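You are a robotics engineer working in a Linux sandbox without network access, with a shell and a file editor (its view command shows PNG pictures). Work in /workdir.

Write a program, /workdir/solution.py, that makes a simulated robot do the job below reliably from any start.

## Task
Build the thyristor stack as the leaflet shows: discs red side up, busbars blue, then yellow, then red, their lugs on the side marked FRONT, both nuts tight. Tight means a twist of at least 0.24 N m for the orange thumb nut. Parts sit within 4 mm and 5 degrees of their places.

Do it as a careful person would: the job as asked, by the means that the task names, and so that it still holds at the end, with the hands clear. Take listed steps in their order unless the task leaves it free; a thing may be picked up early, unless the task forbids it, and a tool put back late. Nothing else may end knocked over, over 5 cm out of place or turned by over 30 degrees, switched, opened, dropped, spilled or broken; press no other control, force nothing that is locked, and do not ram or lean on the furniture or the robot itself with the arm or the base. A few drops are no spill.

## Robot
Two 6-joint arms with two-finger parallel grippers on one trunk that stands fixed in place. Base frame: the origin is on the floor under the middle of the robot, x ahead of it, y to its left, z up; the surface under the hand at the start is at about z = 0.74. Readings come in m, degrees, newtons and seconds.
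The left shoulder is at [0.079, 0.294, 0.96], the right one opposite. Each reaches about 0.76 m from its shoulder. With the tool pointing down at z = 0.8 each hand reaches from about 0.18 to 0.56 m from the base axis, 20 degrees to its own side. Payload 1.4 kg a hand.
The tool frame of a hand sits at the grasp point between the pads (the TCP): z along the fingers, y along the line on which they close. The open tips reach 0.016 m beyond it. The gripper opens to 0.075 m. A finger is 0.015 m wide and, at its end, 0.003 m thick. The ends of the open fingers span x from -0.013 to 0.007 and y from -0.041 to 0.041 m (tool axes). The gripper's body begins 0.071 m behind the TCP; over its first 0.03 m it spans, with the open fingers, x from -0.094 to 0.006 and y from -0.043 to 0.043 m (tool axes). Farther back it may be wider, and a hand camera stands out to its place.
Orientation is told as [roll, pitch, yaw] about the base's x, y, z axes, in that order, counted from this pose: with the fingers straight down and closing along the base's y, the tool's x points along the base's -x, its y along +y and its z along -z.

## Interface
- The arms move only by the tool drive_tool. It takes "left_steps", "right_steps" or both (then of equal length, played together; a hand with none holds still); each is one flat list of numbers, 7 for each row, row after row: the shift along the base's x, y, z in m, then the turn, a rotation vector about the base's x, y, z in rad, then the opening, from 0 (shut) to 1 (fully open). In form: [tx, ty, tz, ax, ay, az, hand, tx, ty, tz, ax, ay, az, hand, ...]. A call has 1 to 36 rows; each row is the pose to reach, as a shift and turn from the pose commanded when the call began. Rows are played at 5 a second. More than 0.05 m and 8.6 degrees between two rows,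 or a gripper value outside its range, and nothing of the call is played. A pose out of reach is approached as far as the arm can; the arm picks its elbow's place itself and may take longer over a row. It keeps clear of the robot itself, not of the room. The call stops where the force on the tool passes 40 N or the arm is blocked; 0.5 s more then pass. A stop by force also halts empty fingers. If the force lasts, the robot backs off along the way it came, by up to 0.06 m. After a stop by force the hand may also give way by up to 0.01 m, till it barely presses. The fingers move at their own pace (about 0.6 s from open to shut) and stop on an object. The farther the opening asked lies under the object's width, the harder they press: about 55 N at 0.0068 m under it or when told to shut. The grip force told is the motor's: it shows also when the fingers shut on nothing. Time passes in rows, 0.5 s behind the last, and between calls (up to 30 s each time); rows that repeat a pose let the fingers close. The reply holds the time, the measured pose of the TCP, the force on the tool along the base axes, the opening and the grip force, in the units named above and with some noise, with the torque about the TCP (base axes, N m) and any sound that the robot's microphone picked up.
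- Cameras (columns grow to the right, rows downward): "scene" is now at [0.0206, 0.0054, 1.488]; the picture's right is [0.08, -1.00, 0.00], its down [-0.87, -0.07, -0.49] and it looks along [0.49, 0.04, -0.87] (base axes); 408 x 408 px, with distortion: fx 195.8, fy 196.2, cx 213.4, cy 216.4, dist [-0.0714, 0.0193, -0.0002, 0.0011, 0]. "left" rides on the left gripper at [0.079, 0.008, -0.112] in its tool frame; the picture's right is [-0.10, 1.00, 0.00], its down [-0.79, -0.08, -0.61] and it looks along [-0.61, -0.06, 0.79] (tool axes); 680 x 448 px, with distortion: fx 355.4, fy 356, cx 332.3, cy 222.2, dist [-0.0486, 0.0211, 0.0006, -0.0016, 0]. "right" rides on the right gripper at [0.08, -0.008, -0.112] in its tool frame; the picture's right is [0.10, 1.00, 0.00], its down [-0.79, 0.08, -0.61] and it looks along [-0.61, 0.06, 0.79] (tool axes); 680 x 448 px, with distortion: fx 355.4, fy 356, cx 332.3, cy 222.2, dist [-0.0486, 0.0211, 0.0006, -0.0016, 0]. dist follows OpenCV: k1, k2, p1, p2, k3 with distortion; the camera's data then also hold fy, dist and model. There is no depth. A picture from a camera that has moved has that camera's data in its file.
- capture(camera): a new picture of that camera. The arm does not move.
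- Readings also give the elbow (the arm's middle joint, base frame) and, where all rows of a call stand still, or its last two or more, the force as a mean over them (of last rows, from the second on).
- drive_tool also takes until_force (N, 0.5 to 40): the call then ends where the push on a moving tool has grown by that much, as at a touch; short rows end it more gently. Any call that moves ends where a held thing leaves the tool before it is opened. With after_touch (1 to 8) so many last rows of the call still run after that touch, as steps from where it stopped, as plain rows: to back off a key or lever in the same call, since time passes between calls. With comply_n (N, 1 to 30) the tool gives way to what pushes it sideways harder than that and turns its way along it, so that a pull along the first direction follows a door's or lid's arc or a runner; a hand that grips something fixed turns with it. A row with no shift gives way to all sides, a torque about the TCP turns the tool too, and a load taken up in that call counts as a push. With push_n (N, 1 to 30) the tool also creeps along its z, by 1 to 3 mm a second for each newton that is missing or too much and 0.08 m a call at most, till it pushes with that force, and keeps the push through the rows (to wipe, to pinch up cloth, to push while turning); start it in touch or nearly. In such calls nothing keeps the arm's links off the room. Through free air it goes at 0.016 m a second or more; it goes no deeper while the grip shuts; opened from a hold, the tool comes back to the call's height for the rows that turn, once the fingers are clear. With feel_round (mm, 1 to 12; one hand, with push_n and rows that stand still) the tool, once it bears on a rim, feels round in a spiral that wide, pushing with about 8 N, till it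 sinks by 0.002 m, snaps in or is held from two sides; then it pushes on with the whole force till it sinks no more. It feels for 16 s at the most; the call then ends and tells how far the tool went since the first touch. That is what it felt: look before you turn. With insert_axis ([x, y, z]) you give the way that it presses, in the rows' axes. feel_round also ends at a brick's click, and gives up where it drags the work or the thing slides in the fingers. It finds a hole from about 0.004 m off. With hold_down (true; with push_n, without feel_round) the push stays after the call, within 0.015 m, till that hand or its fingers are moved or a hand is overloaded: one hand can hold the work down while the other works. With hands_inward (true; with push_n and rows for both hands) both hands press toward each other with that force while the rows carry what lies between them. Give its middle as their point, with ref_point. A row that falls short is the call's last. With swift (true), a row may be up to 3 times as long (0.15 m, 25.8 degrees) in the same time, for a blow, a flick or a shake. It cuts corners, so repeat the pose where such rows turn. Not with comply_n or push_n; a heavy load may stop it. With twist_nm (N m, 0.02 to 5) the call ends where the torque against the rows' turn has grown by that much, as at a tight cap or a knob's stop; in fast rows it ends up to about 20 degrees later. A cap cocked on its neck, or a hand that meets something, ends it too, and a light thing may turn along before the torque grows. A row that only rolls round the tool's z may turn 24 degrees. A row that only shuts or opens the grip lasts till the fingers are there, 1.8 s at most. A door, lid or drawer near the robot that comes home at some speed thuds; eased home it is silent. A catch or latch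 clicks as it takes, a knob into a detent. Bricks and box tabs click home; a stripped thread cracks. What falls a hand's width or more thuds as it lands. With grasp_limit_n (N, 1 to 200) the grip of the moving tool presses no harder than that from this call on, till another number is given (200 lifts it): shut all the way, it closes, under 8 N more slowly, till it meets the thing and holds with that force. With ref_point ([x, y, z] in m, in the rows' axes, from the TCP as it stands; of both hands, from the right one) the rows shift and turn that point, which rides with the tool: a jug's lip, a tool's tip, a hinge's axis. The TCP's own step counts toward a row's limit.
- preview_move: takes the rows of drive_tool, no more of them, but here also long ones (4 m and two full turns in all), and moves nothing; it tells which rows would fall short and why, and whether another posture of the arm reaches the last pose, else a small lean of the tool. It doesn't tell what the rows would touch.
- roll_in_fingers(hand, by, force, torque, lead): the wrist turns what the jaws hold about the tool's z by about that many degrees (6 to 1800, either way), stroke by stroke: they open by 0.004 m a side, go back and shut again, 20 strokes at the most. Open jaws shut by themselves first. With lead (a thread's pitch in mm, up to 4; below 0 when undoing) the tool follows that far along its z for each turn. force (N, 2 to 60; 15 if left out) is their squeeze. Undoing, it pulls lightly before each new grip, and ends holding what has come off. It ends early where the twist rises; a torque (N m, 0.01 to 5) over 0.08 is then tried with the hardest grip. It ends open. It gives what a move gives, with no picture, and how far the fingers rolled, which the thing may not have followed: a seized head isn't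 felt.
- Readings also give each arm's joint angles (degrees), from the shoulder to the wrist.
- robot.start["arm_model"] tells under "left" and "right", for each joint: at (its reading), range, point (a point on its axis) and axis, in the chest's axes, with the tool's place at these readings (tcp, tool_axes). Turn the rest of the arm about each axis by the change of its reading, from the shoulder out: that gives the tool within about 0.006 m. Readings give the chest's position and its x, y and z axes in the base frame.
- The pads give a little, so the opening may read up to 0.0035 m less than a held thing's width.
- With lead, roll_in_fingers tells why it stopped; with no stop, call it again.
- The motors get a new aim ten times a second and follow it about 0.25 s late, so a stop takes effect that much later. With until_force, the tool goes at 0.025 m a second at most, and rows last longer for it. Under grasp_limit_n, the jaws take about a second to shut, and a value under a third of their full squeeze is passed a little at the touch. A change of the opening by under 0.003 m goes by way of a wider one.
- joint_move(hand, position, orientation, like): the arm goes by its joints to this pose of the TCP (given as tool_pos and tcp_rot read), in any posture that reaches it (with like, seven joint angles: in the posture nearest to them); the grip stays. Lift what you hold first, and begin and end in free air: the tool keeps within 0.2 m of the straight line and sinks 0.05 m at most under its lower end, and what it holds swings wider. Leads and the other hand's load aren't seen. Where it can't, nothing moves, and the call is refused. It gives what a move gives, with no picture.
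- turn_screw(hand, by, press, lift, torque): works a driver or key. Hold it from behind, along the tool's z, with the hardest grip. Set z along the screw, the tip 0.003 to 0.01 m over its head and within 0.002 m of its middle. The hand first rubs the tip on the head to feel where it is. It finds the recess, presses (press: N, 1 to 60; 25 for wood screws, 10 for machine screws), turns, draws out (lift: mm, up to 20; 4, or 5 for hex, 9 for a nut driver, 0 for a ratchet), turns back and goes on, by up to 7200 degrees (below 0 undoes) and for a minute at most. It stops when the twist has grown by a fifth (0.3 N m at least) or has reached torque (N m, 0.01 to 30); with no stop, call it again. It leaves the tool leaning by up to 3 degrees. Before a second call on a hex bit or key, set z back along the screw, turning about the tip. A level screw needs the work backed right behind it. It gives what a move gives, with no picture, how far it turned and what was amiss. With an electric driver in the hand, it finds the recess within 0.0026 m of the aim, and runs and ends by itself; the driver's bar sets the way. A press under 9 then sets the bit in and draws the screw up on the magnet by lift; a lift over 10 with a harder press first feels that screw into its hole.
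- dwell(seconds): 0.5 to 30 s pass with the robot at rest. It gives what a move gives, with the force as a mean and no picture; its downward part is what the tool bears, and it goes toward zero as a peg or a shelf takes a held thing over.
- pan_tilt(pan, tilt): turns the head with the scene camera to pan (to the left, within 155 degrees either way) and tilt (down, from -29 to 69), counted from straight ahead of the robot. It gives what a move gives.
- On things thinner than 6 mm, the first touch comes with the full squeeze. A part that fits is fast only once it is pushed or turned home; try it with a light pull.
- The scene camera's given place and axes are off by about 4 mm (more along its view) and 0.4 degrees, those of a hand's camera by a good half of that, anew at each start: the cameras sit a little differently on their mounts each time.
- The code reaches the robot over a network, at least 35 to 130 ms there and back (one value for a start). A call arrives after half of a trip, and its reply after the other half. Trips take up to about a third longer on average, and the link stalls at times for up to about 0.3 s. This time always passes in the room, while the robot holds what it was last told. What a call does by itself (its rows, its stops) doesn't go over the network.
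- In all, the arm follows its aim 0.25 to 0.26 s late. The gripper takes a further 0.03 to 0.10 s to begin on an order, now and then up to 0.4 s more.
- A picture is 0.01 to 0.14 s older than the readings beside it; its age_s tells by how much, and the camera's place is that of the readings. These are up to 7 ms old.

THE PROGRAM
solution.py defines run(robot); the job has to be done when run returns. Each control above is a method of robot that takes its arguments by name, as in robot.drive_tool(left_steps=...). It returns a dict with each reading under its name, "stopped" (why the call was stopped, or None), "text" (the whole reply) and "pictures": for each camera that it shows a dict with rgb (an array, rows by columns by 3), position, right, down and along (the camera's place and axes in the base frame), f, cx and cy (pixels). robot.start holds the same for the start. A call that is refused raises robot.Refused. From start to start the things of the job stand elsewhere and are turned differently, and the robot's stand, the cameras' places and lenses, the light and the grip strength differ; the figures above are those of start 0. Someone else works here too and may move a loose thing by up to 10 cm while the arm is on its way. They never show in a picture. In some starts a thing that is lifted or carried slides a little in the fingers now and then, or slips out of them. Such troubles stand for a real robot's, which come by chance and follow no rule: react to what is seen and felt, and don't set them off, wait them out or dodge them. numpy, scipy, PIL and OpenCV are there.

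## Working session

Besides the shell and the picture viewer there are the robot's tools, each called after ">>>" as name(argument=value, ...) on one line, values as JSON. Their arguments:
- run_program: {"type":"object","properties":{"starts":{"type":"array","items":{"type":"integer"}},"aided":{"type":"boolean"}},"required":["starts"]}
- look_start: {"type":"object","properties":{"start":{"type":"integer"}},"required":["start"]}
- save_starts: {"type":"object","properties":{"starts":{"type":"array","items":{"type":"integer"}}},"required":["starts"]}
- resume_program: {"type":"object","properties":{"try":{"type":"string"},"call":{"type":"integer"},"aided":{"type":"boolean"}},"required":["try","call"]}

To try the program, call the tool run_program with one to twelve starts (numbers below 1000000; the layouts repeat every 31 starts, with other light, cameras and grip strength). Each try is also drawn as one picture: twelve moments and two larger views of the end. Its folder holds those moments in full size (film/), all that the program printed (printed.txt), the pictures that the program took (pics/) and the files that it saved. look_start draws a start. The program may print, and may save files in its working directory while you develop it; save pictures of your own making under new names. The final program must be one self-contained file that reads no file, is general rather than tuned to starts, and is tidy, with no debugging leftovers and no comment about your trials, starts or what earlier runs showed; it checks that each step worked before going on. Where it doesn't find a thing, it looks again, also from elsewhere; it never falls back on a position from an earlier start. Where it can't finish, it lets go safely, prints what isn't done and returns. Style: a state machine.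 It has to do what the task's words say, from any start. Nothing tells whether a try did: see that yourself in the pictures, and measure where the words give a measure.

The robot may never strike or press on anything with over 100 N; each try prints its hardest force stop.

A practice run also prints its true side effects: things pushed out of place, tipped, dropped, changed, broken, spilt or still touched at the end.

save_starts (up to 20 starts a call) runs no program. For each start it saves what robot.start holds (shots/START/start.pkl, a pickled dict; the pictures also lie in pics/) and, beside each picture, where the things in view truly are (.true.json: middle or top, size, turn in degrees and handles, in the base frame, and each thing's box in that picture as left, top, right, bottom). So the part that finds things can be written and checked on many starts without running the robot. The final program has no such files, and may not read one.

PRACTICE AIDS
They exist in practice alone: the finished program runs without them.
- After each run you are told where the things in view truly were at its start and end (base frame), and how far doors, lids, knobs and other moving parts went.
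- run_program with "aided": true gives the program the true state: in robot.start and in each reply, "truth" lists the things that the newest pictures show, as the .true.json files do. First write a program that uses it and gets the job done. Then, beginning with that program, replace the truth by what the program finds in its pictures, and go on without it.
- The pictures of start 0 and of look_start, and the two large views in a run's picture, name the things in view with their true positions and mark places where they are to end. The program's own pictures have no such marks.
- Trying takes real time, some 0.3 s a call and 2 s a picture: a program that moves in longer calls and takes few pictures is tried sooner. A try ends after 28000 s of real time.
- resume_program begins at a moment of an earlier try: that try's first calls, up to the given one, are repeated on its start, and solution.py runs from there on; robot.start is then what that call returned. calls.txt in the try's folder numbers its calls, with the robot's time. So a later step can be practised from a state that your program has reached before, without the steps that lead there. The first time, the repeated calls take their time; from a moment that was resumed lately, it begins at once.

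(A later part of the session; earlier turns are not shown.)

```bash
cd /workdir; cat src/a_geometry.py src/b_shapes.py src/c_belief.py
```

```text
from collections import namedtuple
from contextlib import suppress
from functools import cached_property

import cv2
import numpy as np
from scipy import ndimage
from scipy.sparse.csgraph import dijkstra
from scipy.spatial import ConvexHull, cKDTree
from scipy.spatial.transform import Rotation

MM, DEG = 1e-3, np.pi / 180
EX, EY, EZ = np.eye(3)
TABLE = 0.74


class Trouble(Exception):
    """A step did not work out."""


# ---------------------------------------------------------------- rigid motions

def shift(x=0.0, y=0.0, z=0.0):
    x, y, z = np.broadcast_arrays(x, y, z)
    T = np.tile(np.eye(4), x.shape + (1, 1))
    T[..., :3, 3] = np.stack([x, y, z], -1)
    return T


def turn(axis, angle):
    """Turn about the x (0), y (1) or z (2) axis."""
    i, j = (axis + 1) % 3, (axis + 2) % 3
    T = np.tile(np.eye(4), np.shape(angle) + (1, 1))
    T[..., i, i] = T[..., j, j] = np.cos(angle)
    T[..., j, i] = np.sin(angle)
    T[..., i, j] = -np.sin(angle)
    return T


def inv(T):
    out = T.copy()
    out[..., :3, :3] = T[..., :3, :3].swapaxes(-1, -2)
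    out[..., :3, 3:] = -out[..., :3, :3] @ T[..., :3, 3:]
    return out


def carry(T, points):
    return points @ T[..., :3, :3].swapaxes(-1, -2) + T[..., None, :3, 3]


def nudge(x):
    """The motion of a shift and a rotation vector."""
    x = np.asarray(x, float)
    T = shift(x[..., 0], x[..., 1], x[..., 2])
    T[..., :3, :3] = Rotation.from_rotvec(x[..., 3:]).as_matrix()
    return T


def step_between(A, B):
    """Shift and rotation vector from A to B, in the axes that both are given in."""
    spin = Rotation.from_matrix(B[..., :3, :3] @ A[..., :3, :3].swapaxes(-1, -2))
    return np.concatenate([B[..., :3, 3] - A[..., :3, 3], spin.as_rotvec()], -1)


def stepped(A, step):
    T = nudge(step)
    T[..., :3, :3] = T[..., :3, :3] @ A[..., :3, :3]
    T[..., :3, 3] += A[..., :3, 3]
    return T


def between(A, B, count):
    return stepped(A, np.linspace(0, 1, count + 1)[1:, None] * step_between(A, B))


def adjoint(T):
    R, p = T[:3, :3], T[:3, 3]
    return np.block([[R, np.cross(p, R.T).T], [np.zeros((3, 3)), R]])


def norm(v):
    return np.linalg.norm(v, axis=-1)


def yaw_of(T):
    return np.arctan2(T[..., 1, 0], T[..., 0, 0])


def wrap(angle, period=2 * np.pi):
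    return (angle + period / 2) % period - period / 2


def grid(*axes):
    """All combinations of the given values, as one flat array for each axis."""
    return [a.ravel() for a in np.meshgrid(*axes, indexing='ij')]


def spread(xy, z, tilt, yaw):
    """Standard deviations of a pose, from mm and degrees."""
    return np.array([xy * MM, xy * MM, z * MM, tilt * DEG, tilt * DEG, yaw * DEG])


DOWN = turn(1, np.pi)


def tool_axes(heading, lean, roll=0.0):
    """The tool pointing down, leant forward along its heading, rolled about its fingers."""
    return turn(2, heading) @ turn(1, -np.asarray(lean)) @ turn(2, roll) @ DOWN


# ---------------------------------------------------------------- convex solids

FACES = 14


def solid(corners):
    """Half-spaces (normal, offset) of the hull of some points, padded to one length."""
    planes = np.unique(ConvexHull(corners).equations.round(7), axis=0) * [1, 1, 1, -1]
    return planes[np.arange(FACES) % len(planes)]


def box_corners(low, high):
    return np.stack(grid(*zip(low, high)), 1).astype(float)


def moved_solids(T, solids):
    normals = solids[..., :3] @ T[:3, :3].T
    return np.concatenate([normals, solids[..., 3:] + normals @ T[:3, 3:]], -1)


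def hidden(eye, points, solids):
    """Which points lie behind one of the solids."""
    if not len(solids) or not len(points):
        return np.zeros(len(points), bool)
    rays = points - eye
    slope = (rays @ solids[..., :3].reshape(-1, 3).T).reshape(len(rays), -1, FACES)
    t = (solids[..., 3] - solids[..., :3] @ eye - 0.3 * MM) / (slope + 1e-12)
    enter = np.where(slope < 0, t, 0).max(2)
    leave = np.where(slope < 0, 9, t).min(2)
    return (enter < np.minimum(leave, 1 - MM / norm(rays)[:, None])).any(1)


def box_distance(points, low, high):
    out = np.maximum(low - points, points - high)
    return norm(np.maximum(out, 0)) + np.minimum(out.max(-1), 0)


class Field:
    """Distance to a union of convex hulls, looked up in a grid."""

    def __init__(self, hulls, cell, pad=0.036):
        corners = np.vstack(hulls)
        self.cell, self.low = cell, corners.min(0) - pad
        self.size = np.ceil((corners.max(0) + pad - self.low) / cell).astype(int) + 1
        x, y, z = np.ix_(*[self.low[k] + cell * np.arange(self.size[k]) for k in range(3)])
        free = np.ones(self.size, bool)
        for hull in hulls:
            free &= np.any([a * x + b * y + c * z > d + cell / 2
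                            for a, b, c, d in ConvexHull(hull).equations * [1, 1, 1, -1]], 0)
        distance = ndimage.distance_transform_edt(free) - ndimage.distance_transform_edt(~free)
        self.values = (distance * cell).astype(np.float32)

    def __call__(self, points):
        index = np.clip(((points - self.low) / self.cell + 0.5).astype(np.int32), 0, self.size - 1)
        return self.values[index[..., 0], index[..., 1], index[..., 2]]


# ---------------------------------------------------------------- the parts, drawn in mm

ROD_X, ROD_TOP = 42 * MM, 188 * MM
HOLES = np.array([[-ROD_X, 0, 0], [ROD_X, 0, 0]])
CLUMP = 15 * MM
PAD = np.array([[1, 0, 13]]) * MM
TIP = np.array([[-5, 0, 16], [6, 0, 16]]) * MM
LEANS = (0, 10, 20, 28, 35, 40, 44, 48, 52, 56)

# Two shades of each colour against the mat: the logarithms of red to green, of blue to green and of the brightness.
COLOURS = {'mat': [(0.0, 0.0, 0.1), (0.07, 0.0, -0.6)], 'black': [(0.3, 0.08, -0.2), (0.28, 0.11, -1.3)],
           'grey': [(0.3, 0.07, 0.3), (0.33, 0.04, 0.9)], 'slate': [(0.0, 0.26, 0.0), (0.03, 0.27, -0.8)],
           'blue': [(-0.1, 0.62, -0.3), (-0.4, 0.72, -0.8)], 'yellow': [(0.52, -1.0, 0.0), (0.52, -1.7, -0.6)],
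           'red': [(1.0, -0.1, -0.3), (1.55, -0.1, -0.7)], 'orange': [(0.76, -0.6, 0.15), (0.88, -1.05, -0.2)],
           'copper': [(0.72, -0.33, 0.5), (0.83, -0.42, -0.2)], 'brown': [(0.55, -0.05, -0.2), (0.7, -0.17, -0.6)],
           'brass': [(0.38, -0.45, 0.15), (0.35, -0.6, -0.4)], 'wood': [(0.52, -0.26, 0.45), (0.57, -0.31, 0.0)]}
MAT, BLACK = 0, 1


def around(count):
    a = (np.arange(count) + 0.5) * 2 * np.pi / count
    return np.c_[np.cos(a), np.sin(a), 0 * a]


def spaced(low, high, gap):
    return np.linspace(low, high, int(np.ceil((high - low) / gap)) + 1)


class Shape:
    """Edges and coloured spots to see a thing by; hulls and skin points to keep clear of it."""

    def __init__(self, name, height, symmetry, weight):
        self.name, self.height, self.symmetry, self.weight = name, height * MM, symmetry, weight
        self.edges, self.drums, self.spots, self.hulls, self.skin, self.grips = [], [], [], [], [], []
        self.slabs, self.pinches, self.rests = [], [], [(np.eye(4), spread(50, 0.2, 0.15, 40))]

    def edge(self, point, along, first, second, dark, outline_only):
        self.edges.append(np.r_[np.multiply(point, MM), along, first, second, dark, outline_only])

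    def line(self, a, b, face, out, count):
        for point in np.linspace(a, b, count + 2)[1:-1]:
            self.edge(point, np.subtract(b, a) / norm(np.subtract(b, a)), face, out, 0 * EZ, False)

    def circle(self, x, z, radius, up, out, count, outline_only=False, dark=0):
        for e in around(count):
            self.edge([x, 0, z] + radius * e, np.cross(EZ, e), up * EZ, out * e, dark * e, outline_only)

    def box(self, low, high, counts=(0, 0, 0), outline_only=False):
        ends, axes = np.array([low, high], float), np.eye(3)
        self.hulls.append(box_corners(low, high) * MM)
        points = np.stack(grid(*[spaced(a, b, 5) for a, b in zip(low, high)]), 1)
        self.skin.append(points[(points[:, None] == ends).any((1, 2))] * MM)
        for k, count in enumerate(counts):
            i, j = (k + 1) % 3, (k + 2) % 3
            for a, b, t in zip(*grid([0, 1], [0, 1], (np.arange(count) + 0.5) / max(count, 1))):
                point = np.zeros(3)
                point[[i, j, k]] = ends[a, i], ends[b, j], low[k] + t * (high[k] - low[k])
                self.edge(point, axes[k], axes[i] * (2 * a - 1), axes[j] * (2 * b - 1), 0 * EZ, outline_only)

    def drum(self, x, radius, low, high, sides=0, dark=0):
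        rims = [[x, 0, z] + radius * around(12) for z in (low, high)]
        self.hulls.append(np.vstack(rims) * MM)
        self.skin += [([x, 0, z] + radius * around(int(radius * 1.3) + 2)) * MM for z in spaced(low, high, 5)]
        self.skin += [([x, 0, high] + r * around(int(r) + 1)) * MM for r in spaced(0, radius, 6)]
        for t in (np.arange(sides) + 0.5) / max(sides, 1):
            self.drums.append([x * MM, 0, (low + t * (high - low)) * MM, radius * MM, dark])

    def ring(self, z):
        for radius, out in ((19.4, 1), (17.0, -1)):
            self.circle(0, z + 3, radius, 1, out, 18, True, -out)
            self.circle(0, z, radius, -1, out, 18, True, -out)
        self.skin.append((18.5 * around(24) + [0, 0, z + 3]) * MM)

    def holes(self, low, high, radius, dark):
        for x in (-42, 42):
            self.circle(x, high, radius, 1, -1, 10, not dark, -dark)
            self.circle(x, low, radius, -1, -1, 10, not dark, -dark)

    def paint(self, colour, points, normal=EZ):
        points = np.stack(grid(*points), 1) if isinstance(points, tuple) else points
        self.spots.append(np.c_[points * MM, np.broadcast_to(normal, points.shape),
                                np.full(len(points), list(COLOURS).index(colour))])

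    def grip(self, width, x, y, low, heading, leans, cost=0.0):
        """Ways to pinch the thing on the upright line through (x, y), with the fingertips down to a height."""
        for lean in leans:
            T = tool_axes(heading * DEG, lean * DEG)
            T[:3, 3] = np.array([x, y, 0]) * MM - carry(T, PAD)[0]
            T[2, 3] = low * MM - carry(T, TIP)[:, 2].min() + T[2, 3]
            self.grips.append((T, width * MM, cost + abs(lean) / 40))

    def pinch(self, width, point, axis):
        """Ways to pinch the thing, however it lies, along one of its axes through a point; the deepest first."""
        along = (turn(2, np.pi / 2), np.eye(4), turn(0, np.pi / 2))[axis]
        depths, pitches = grid([8 * MM, 4 * MM, 0], np.arange(0, 360, 6) * DEG)
        T = shift(*np.multiply(point, MM)) @ along @ turn(1, pitches) @ shift(*(np.outer(depths, EZ) - PAD).T)
        self.pinches.append((T, width * MM, 1 - depths / depths.max()))

    def tumbles(self, safe_tilt, *rolls):
        """After a fall it may lie askew on something, or rolled about its x axis. From a safe tilt it falls upright."""
        self.safe_tilt = safe_tilt * DEG
        for T in turn(0, np.array((0,) + rolls) * DEG):
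            self.rests.append((shift(z=6 * MM - carry(T, np.vstack(self.hulls))[:, 2].min()) @ T, spread(50, 9, 14, 40)))

    def finish(self):
        count = int(round(2 * np.pi / (self.symmetry or 10 * DEG)))
        self.twins = turn(2, np.arange(count) * 2 * np.pi / count)
        self.edges, self.drums = np.array(self.edges), np.array(self.drums).reshape(-1, 5)
        self.spots, self.corners = np.vstack(self.spots), np.vstack(self.hulls)
        self.solids = np.array([solid(hull) for hull in self.hulls])
        self.middle = (self.corners.min(0) + self.corners.max(0)) / 2
        self.radius = norm(self.corners - self.middle).max()
        return self

    @cached_property
    def field(self):
        return Field(self.hulls, 1.5 * MM)

    @cached_property
    def clumps(self):
        skin = np.vstack(self.skin)
        cells = np.unique(np.floor((skin - self.middle) / CLUMP + 0.5), axis=0, return_inverse=True)[1].ravel()
        clumps = [skin[cells == k] for k in range(cells.max() + 1)]
        return np.array([clump[np.linspace(0, len(clump) - 1, 16).round().astype(int)] for clump in clumps])

    def outline(self, eye):
        """Edge points that face an eye: their places, their directions and their darker sides."""
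        E = self.edges
        view = eye - E[:, :3]
        view /= norm(view)[:, None]
        a, b = (view * E[:, 6:9]).sum(1), (view * E[:, 9:12]).sum(1)
        sharp = np.where(E[:, 12:15].any(1), a > 0.15, (a > 0) | (b > 0))
        found = [E[np.where(E[:, 15] > 0, (a > 0) ^ (b > 0), sharp)][:, [0, 1, 2, 3, 4, 5, 12, 13, 14]]]
        centre, radius, dark = self.drums[:, :3], self.drums[:, 3:4], self.drums[:, 4:]
        toward = (eye - centre) * [1, 1, 0]
        cosine = np.minimum(radius / norm(toward)[:, None], 0.99)
        toward /= norm(toward)[:, None]
        for side in (1, -1):
            out = toward * cosine + side * np.cross(EZ, toward) * np.sqrt(1 - cosine ** 2)
            found.append(np.c_[centre + radius * out, 0 * out + EZ, out * dark])
        return np.vstack(found)


def mat_shape(half, viewers):
    """The mat on the bench. A side that none of the viewers stands before may have a wall."""
    s = Shape('mat', 0, 2 * np.pi, 0.0)
    s.hulls.append(box_corners(np.r_[-half, -0.04], np.r_[half, -0.01]))
    s.paint('mat', ([0], [0], [0]))
    for k, angle in enumerate(np.arange(4) * np.pi / 2):
        side, out, along = turn(2, angle), half[k % 2], half[1 - k % 2]
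        if (viewers @ side[:3, 0]).max() > out:
            s.line(*carry(side, np.array([[out, -along, 0], [out, along, 0]])) / MM, EZ, side[:3, 0], 40)
        else:
            s.slabs.append((side, np.array([out, -1.5, -1]), np.array([2, 1.5, 2])))
    return s.finish()


def leaflet_shape():
    s = Shape('leaflet', 265, 2 * np.pi, 0.0)
    face = shift(y=-96.5 * MM) @ turn(0, -20 * DEG)

    def on_face(across, up):
        return carry(face, np.stack(grid(across, [0], up), 1) * MM) / MM

    s.hulls.append(np.vstack([on_face([-210, 210], [0, 282]), [[-210, 96.5, 0], [210, 96.5, 0]]]) * MM)
    s.slabs.append((face, np.array([-0.21, 0, 0]), np.array([0.21, 0.1, 0.285])))
    s.line(*on_face([-210, 210], [0]), -face[:3, 1], -EZ, 30)
    for x in (-210, 210):
        s.line(*on_face([x], [0, 282]), -face[:3, 1], np.sign(x) * EX, 16)
    s.paint('grey', np.vstack([on_face(spaced(-200, 200, 20), [8, 60]), on_face([-202, 202], spaced(20, 120, 20))]))
    s.paint('mat', np.vstack([np.stack(grid(spaced(-200, 200, 20), [-106], [0]), 1),
                              np.stack(grid([-222, 222], spaced(-100, -60, 10), [0]), 1)]))
    return s.finish()


def foot_shape():
    s = Shape('foot', 15.5, np.pi, 12.0)
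    s.box((-65, -37.5, 0), (65, 37.5, 15.5), (12, 7, 1))
    s.ring(15.5)
    for x in (-42, 42):
        s.drum(x, 5.1, 15.5, 162, sides=20, dark=-1)
        s.drum(x, 3.8, 165, 187, sides=4)
        s.circle(x, 15.5, 5.1, -1, 1, 10, True, -1)
    s.paint('slate', (spaced(-59, 59, 17), [-31, -22, 22, 31], [15.5]))
    return s.finish()


def rest_shape():
    s = Shape('busbar rest', 10, np.pi, 1.0)
    for x in (-43, 43):
        s.box((x - 11, -125, 0), (x + 11, 125, 10), (3, 20, 0))
        s.paint('wood', ([x - 5, x + 5], spaced(-121, 121, 16), [10]))
        s.paint('mat', ([x - 5, x + 5], [-145, -137, 137, 145], [0]))
    for y in (-60, 60):
        s.box((-32, y - 6, 0), (32, y + 6, 4), (6, 0, 0), True)
        s.paint('wood', (spaced(-24, 24, 12), [y], [4]))
    return s.finish()


def block_shape():
    s = Shape('cooling block', 22, np.pi, 2.5)
    s.box((-55, -28, 0), (55, 28, 22), (12, 7, 0))
    s.ring(22)
    s.holes(0, 22, 6.5, 1)
    s.paint('grey', (spaced(-50, 50, 20), [-23, 23], [22]))
    s.paint('grey', ([-50, -28, 0, 28, 50], [-10, 10], [22]))
    s.paint('grey', (spaced(-50, 50, 20), [-23, -11, 11, 23], [0]), -EZ)
    for x in (-48, -42, -34, -24, -12, 0, 15, 30):
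        s.grip(56, x, 0, 4, 0, (-20, -10) + LEANS, abs(x) / 15)
    for side in (-1, 1):
        s.paint('grey', (spaced(-50, 50, 25), [28 * side], [2, 20]), side * EY)
        s.paint('grey', ([55 * side], [-10, 10], [6, 16]), side * EX)
        s.pinch(22, (34, 16 * side, 11), 2)
    for x in (0, 38):
        s.pinch(56, (x, 0, 11), 1)
    s.tumbles(60, 180, 90)
    return s.finish()


def insulator_shape():
    s = Shape('insulator', 18, 0, 0.4)
    s.drum(0, 20.9, 4.3, 13.5, sides=3)
    s.drum(0, 15.5, 0, 18)
    for up, body, boss in ((1, 13.5, 18), (-1, 4.3, 0)):
        s.circle(0, body, 20.8, up, 1, 24, up < 0)
        s.circle(0, boss, 15.5, up, 1, 20, up < 0)
        s.paint('brown', np.vstack([18 * around(10) + body * EZ, 8 * around(5) + boss * EZ]), up * EZ)
    s.paint('brown', 21 * around(10) + 9 * EZ, around(10))
    s.grip(42, 0, 0, 2.5, 0, (-20, -12) + LEANS[:-1])
    s.grip(42, 0, 0, 6, 0, (56, 61, 63))
    s.pinch(42, (0, 0, 9), 1)
    s.tumbles(65, 45, 90)
    return s.finish()


def disc_shape():
    s = Shape('disc', 20, 0, 1.2)
    s.drum(0, 23.5, 6, 16, sides=3)
    s.drum(0, 25, 4, 6)
    s.drum(0, 15.5, 0, 20)
    s.circle(0, 16, 23.4, 1, 1, 24)
    s.circle(0, 4, 25, -1, 1, 24, True)
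    s.paint('red', 20.5 * around(14) + 16 * EZ)
    for up, boss in ((1, 20), (-1, 0)):
        s.circle(0, boss, 15.5, up, 1, 20, up < 0)
        s.paint('grey', 9 * around(7) + boss * EZ, up * EZ)
    s.paint('grey', 20.5 * around(14) + 4 * EZ, -EZ)
    s.paint('grey', 23.5 * around(10) + 11 * EZ, around(10))
    s.grip(50, 0, 0, 2.5, 0, (-20, -12) + LEANS + (60, 63, 66, 69))
    s.pinch(50, (0, 0, 6), 1)
    s.tumbles(65, 180, 45, 95, 135)
    return s.finish()


def busbar_shape(colour, x):
    s = Shape(colour + ' busbar', 3, 2 * np.pi, 1.0)
    s.rests = [(shift(z=7 * MM), spread(50, 5, 7, 40))]
    s.box((-53.7, -14.4, 0), (53.7, 14.4, 3), (12, 4, 0), True)
    s.box((x - 9, -50, 0), (x + 9, -14.4, 3), (0, 4, 0), True)
    s.box((x - 9, -50, 0), (x + 9, -46.5, 24), (4, 0, 4), True)
    s.holes(0, 3, 7.1, 0)
    for z, up in ((3, EZ), (0, -EZ)):
        s.paint(colour, ([x - 5, x + 5], [-42, -36], [z]), up)
        s.paint('copper', (spaced(-49, 49, 14), [-10, 10], [z]), up)
        s.paint('copper', ([x], [-20, -26], [z]), up)
    for y, out in ((-50, -EY), (-46.5, EY)):
        s.paint(colour, ([x - 5, x + 5], [y], [6, 15]), out)
    for heading in (90, -90):
        s.grip(18, x, -48, 3, heading, LEANS)
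    for heading in (0, 180):
        s.grip(3.5, x, -48.2, 7, heading, LEANS[:7], 1)
    s.pinch(18, (x, -48, 11), 0)
    for end in (-44, 44):
        s.pinch(29, (end, 0, 1.5), 1)
    s.tumbles(76, -161, 90, -60)
    return s.finish()


def bar_shape():
    s = Shape('clamp bar', 10, np.pi, 2.5)
    s.box((-58, -15, 0), (58, 15, 10), (12, 4, 1))
    s.holes(0, 10, 4.5, 1)
    for z, up in ((10, EZ), (0, -EZ)):
        s.paint('brass', (spaced(-53, 53, 12), [-10, 10], [z]), up)
    for side in (-1, 1):
        s.paint('brass', (spaced(-50, 50, 25), [15 * side], [5]), side * EY)
    for x in (-50, -35, -20, 0, 20):
        s.grip(30, x, 0, 1.5, 0, (-20, -10) + LEANS, abs(x) / 15)
    s.pinch(30, (25, 0, 5), 1)
    s.pinch(10, (20, 0, 5), 2)
    s.tumbles(62, 90)
    return s.finish()


def nut_shape():
    s = Shape('thumb nut', 20, 0, 0.2)
    s.drum(0, 15.7, 6, 20, sides=4)
    s.drum(0, 8, 0, 6)
    s.circle(0, 20, 15.6, 1, 1, 24, True)
    s.circle(0, 6, 15.6, -1, 1, 24, True)
    s.circle(0, 20, 4.1, 1, -1, 8, False, -1)
    for z, up in ((20, EZ), (6, -EZ)):
        s.paint('orange', 12 * around(10) + z * EZ, up)
    s.paint('orange', 15 * around(10) + 13 * EZ, around(10))
    s.grip(31, 0, 0, 5, 0, LEANS)
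    s.grip(31, 0, 0, 7, 0, (56, 60, 64))
    s.pinch(31, (0, 0, 13), 1)
    s.tumbles(28, 180, 38, 90)
    return s.finish()


# ---------------------------------------------------------------- the gripper, drawn in mm

FULL_OPENING = 0.075
FINGER_OUTLINE = np.array([[9.0, 16.6, -41.1], [7.2, 7.0, -13.5], [6.3, 2.7, 15.4], [5.0, 0.4, 15.9],
                           [-6.1, -0.1, 14.1], [-31.6, 0.6, -17.1]]) * MM
CAMERA_MIDDLE = np.array([0.087, 0, -0.122])


def slices(*rows):
    """A piece of a finger from its cuts: (z, far x, near x, thickness)."""
    return np.vstack([box_corners((far, 0, z), (near, thick, z)) for z, far, near, thick in rows]) * MM


class Gripper:
    FINGER = [slices((16, -5, 6, 3), (-12, -30, 7, 7)), slices((-12, -30, 7, 7), (-38, -60, 8, 17)),
              slices((-38, -60, 8, 17), (-51, -95, 8, 19), (-58, -95, 8, 21), (-72, -95, 8, 25))]

    def __init__(self, side):
        camera = shift(*CAMERA_MIDDLE + 0.008 * side * EY) @ turn(2, 5.8 * side * DEG) @ turn(1, -38 * DEG)
        self.body = [box_corners((-94, -44, -101), (6, 44, -70)) * MM,
                     np.vstack([[-44, 0, z] + 33 * around(12) for z in (-101, -190)]) * MM,
                     carry(camera, box_corners((-13.5,) * 3, (13.5,) * 3) * MM),
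                     carry(camera, box_corners((-5,) * 3, (5,) * 3) * MM)]
        self.body[3] = np.vstack([self.body[3], box_corners((-20, -5, -133), (-20, 5, -117)) * MM])
        self.finger_field, self.body_field = Field(self.FINGER, MM), Field(self.body, 2 * MM)
        self.finger_solids = np.array([solid(hull) for hull in self.FINGER])
        self.body_solids = np.array([solid(hull) for hull in self.body])

    def distance(self, points, opening, tips):
        """Distance of points from the gripper, with a discount on what lies at the fingertips."""
        folded = np.stack([points[..., 0], abs(points[..., 1]) - opening / 2, points[..., 2]], -1)
        discount = tips * np.clip(points[..., 2] / TIP[0, 2], 0, 1)
        return np.minimum(self.finger_field(folded) + discount, self.body_field(points))

    def corners(self, opening):
        finger = np.unique(np.vstack(self.FINGER), axis=0) + opening / 2 * EY
        return np.vstack([finger, finger * [1, -1, 1]]), np.vstack(self.body[:3])

    def solids(self, opening, own_eye):
        finger = moved_solids(shift(y=opening / 2), self.finger_solids)
        out = np.concatenate([finger, finger * [1, -1, 1, 1], self.body_solids[:2 if own_eye else 4]])
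        return out + [0, 0, 0, (1.5 if own_eye else 4) * MM]


# ---------------------------------------------------------------- what the robot believes

def variance(sigma):
    """From standard deviations, or from a matrix with one independent error in each column."""
    return np.diag(sigma ** 2) if sigma.ndim == 1 else sigma @ sigma.T


class Belief:
    """One Kalman filter over the errors of the arms, the cameras and all things."""

    def __init__(self):
        self.frames, self.cov = [], np.zeros((0, 0))

    def add(self, frame, sigma):
        frame.slot = slice(len(self.cov), len(self.cov) + len(sigma))
        self.frames.append(frame)
        self.cov = np.pad(self.cov, (0, len(sigma)))
        self.loosen(frame, sigma)

    def loosen(self, frame, sigma):
        self.cov[frame.slot, frame.slot] += variance(sigma)

    def put(self, frame, T, sigma, parent=None):
        """Forget where a frame was: it is now at T in its parent."""
        frame.T, frame.parent = nudge(step_between(np.eye(4), T)), parent
        self.cov[frame.slot] = self.cov[:, frame.slot] = 0
        self.loosen(frame, sigma)

    def saved(self):
        return self.cov.copy(), [dict(vars(frame)) for frame in self.frames]

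    def restore(self, saved):
        self.cov = saved[0].copy()
        for frame, values in zip(self.frames, saved[1]):
            vars(frame).update(values)

    def link(self, frame, other=None):
        """How the errors move a frame against another, in the frame's own axes."""
        J = frame.jacobian(len(self.cov))
        if other is not None:
            J = J - other.jacobian(len(self.cov))
        return adjoint(inv(frame.world())) @ J

    def doubt(self, frame, other=None):
        H = self.link(frame, other)
        return H @ self.cov @ H.T

    def learn(self, frame, other, weight, pull, floor):
        """Take in a sighting, given as the normal equations of the frame's relative pose."""
        soften = np.linalg.inv(np.eye(6) + weight @ variance(floor))
        weight, pull = soften @ weight, soften @ pull
        H = self.link(frame, other)
        cross = self.cov @ H.T
        gain = cross @ np.linalg.inv(np.eye(6) + weight @ H @ cross)
        self.cov -= gain @ weight @ cross.T
        self.cov = (self.cov + self.cov.T) / 2
        change = gain @ pull
        for each in self.frames:
            each.correct(change[each.slot])


class Frame:
    """An uncertain pose in a parent frame, or in the room."""

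    def __init__(self, belief, T, sigma, parent=None):
        self.T, self.parent = T, parent
        belief.add(self, sigma)

    def world(self):
        return self.T if self.parent is None else self.parent.world() @ self.T

    def jacobian(self, size):
        J = np.zeros((6, size)) if self.parent is None else self.parent.jacobian(size)
        J[:, self.slot] = adjoint(self.world())
        return J

    def correct(self, change):
        self.T = self.T @ nudge(change)


SHOULDER_OUT, UPPER_ARM, FOREARM, WRIST_LINK = 0.02, 0.264, 0.2522, 0.074
FOREARM_RISE = 13.76 * DEG
WRIST_TO_TCP = shift(0.1663, 0, -0.0441) @ turn(1, np.pi / 2)
JOINT_AXES = [2, 1, 1, 1, 2, 0]
JOINT_LOW = np.array([-140, -88, 0, -88, -88, -118]) * DEG
JOINT_HIGH = np.array([140, 118, 161, 88, 88, 118]) * DEG


def chain(q):
    """Frames of the six joints and the tool for yaw, shoulder, bend, pitch, side and roll."""
    links = [shift(), shift(SHOULDER_OUT), shift(z=UPPER_ARM) @ turn(1, -np.pi / 2),
             shift(FOREARM) @ turn(1, FOREARM_RISE), shift(WRIST_LINK), shift()]
    frames = [np.eye(4)]
    for k, link in enumerate(links):
        frames.append(frames[-1] @ link @ turn(JOINT_AXES[k], q[..., k]))
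    return np.stack(frames[1:] + [frames[-1] @ WRIST_TO_TCP], -3)


def unchain(T):
    """Joint angles for a tool pose, elbow up. Out of reach, the bend is zero."""
    W = T @ inv(WRIST_TO_TCP)
    yaw = np.arctan2(W[..., 1, 3], W[..., 0, 3])
    M = turn(2, -yaw) @ W
    pitch = wrap(np.arctan2(-M[..., 2, 0], M[..., 0, 0]) - np.pi / 2) + np.pi / 2
    out = M[..., 0, 3] - SHOULDER_OUT - WRIST_LINK * np.cos(pitch)
    up = M[..., 2, 3] + WRIST_LINK * np.sin(pitch)
    cosine = (out ** 2 + up ** 2 - UPPER_ARM ** 2 - FOREARM ** 2) / (2 * UPPER_ARM * FOREARM)
    bend = np.arccos(np.clip(cosine, -1, 1))
    rise = np.arctan2(up, out) + np.arctan2(FOREARM * np.sin(bend), UPPER_ARM + FOREARM * np.cos(bend))
    return np.stack([yaw, np.pi / 2 - rise, bend, pitch + rise - bend - FOREARM_RISE,
                     np.arcsin(np.clip(M[..., 1, 0], -1, 1)), np.arctan2(-M[..., 1, 2], M[..., 1, 1])], -1)


def joint_lines(frames):
    axes = np.stack([frames[..., k, :3, axis] for k, axis in enumerate(JOINT_AXES)], -2)
    return frames[..., :6, :3, 3], axes


def weight_torque(frames, point, first=6):
    """Torque of one newton of weight at a point on each joint before it."""
    places, axes = joint_lines(frames)
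    return -np.cross(axes, point[..., None, :] - places)[..., 2] * (np.arange(6) < first)


class Hand:
    """Where a tool truly is: the joints have offsets, give under load and have some play."""

    OFFSET = np.array([1.5, 2, 2, 3, 3, 3]) * DEG
    GIVE = np.array([0, 0.06, 0.1, 0.5, 0.5, 0.5]) * DEG
    PLAY = np.array([0.06, 0.05, 0.06, 0.12, 0.12, 0.15]) * DEG

    def __init__(self, belief, place):
        self.belief, self.place = belief, place
        self.base = Frame(belief, place, spread(2, 2, 0.3, 0.3))
        self.error, self.q, self.load = np.zeros(18), np.zeros(6), 0.0
        belief.add(self, np.r_[self.OFFSET, self.GIVE, self.PLAY])

    def torque(self, q):
        F = chain(q)
        return (weight_torque(F, F[..., 2, :3, 3], 2) * 13 + weight_torque(F, F[..., 3, :3, 3], 3) * 10
                + weight_torque(F, carry(F[..., 6, :, :], np.array([[-0.044, 0, -0.11]]))[..., 0, :]) * 9
                + weight_torque(F, F[..., 6, :3, 3]) * self.load)

    def offset(self, q):
        return self.error[:6] + self.error[6:12] * self.torque(q) + self.error[12:]

    def frames(self, q):
        return self.base.T @ chain(q + self.offset(q))

    def world(self):
        return self.frames(self.q)[6]

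    def joints(self, T, margin=3 * DEG, bend=14 * DEG):
        """Joint readings that bring the tool to T, and whether the arm can take them."""
        true = unchain(inv(self.base.T) @ T)
        q = true - self.offset(true - self.offset(true))
        ok = ((q > JOINT_LOW + margin) & (q < JOINT_HIGH - margin)).all(-1)
        return q, ok & (np.minimum(q[..., 2], true[..., 2]) > bend)

    def read(self, T):
        q = unchain(inv(self.place) @ T)
        keep = np.exp(-abs(q - self.q) / (3 * DEG) - 0.02)
        self.q = q
        self.error[12:] *= keep
        cov, play = self.belief.cov, slice(self.slot.stop - 6, self.slot.stop)
        cov[play] *= keep[:, None]
        cov[:, play] *= keep
        cov[play, play] += np.diag((1 - keep ** 2) * self.PLAY ** 2)

    def jacobian(self, size):
        J = self.base.jacobian(size)
        places, axes = joint_lines(self.frames(self.q))
        screws = np.vstack([np.cross(places, axes).T, axes.T])
        J[:, self.slot] = np.hstack([screws, screws * self.torque(self.q), screws])
        return J

    def correct(self, change):
        self.error = self.error + change
```

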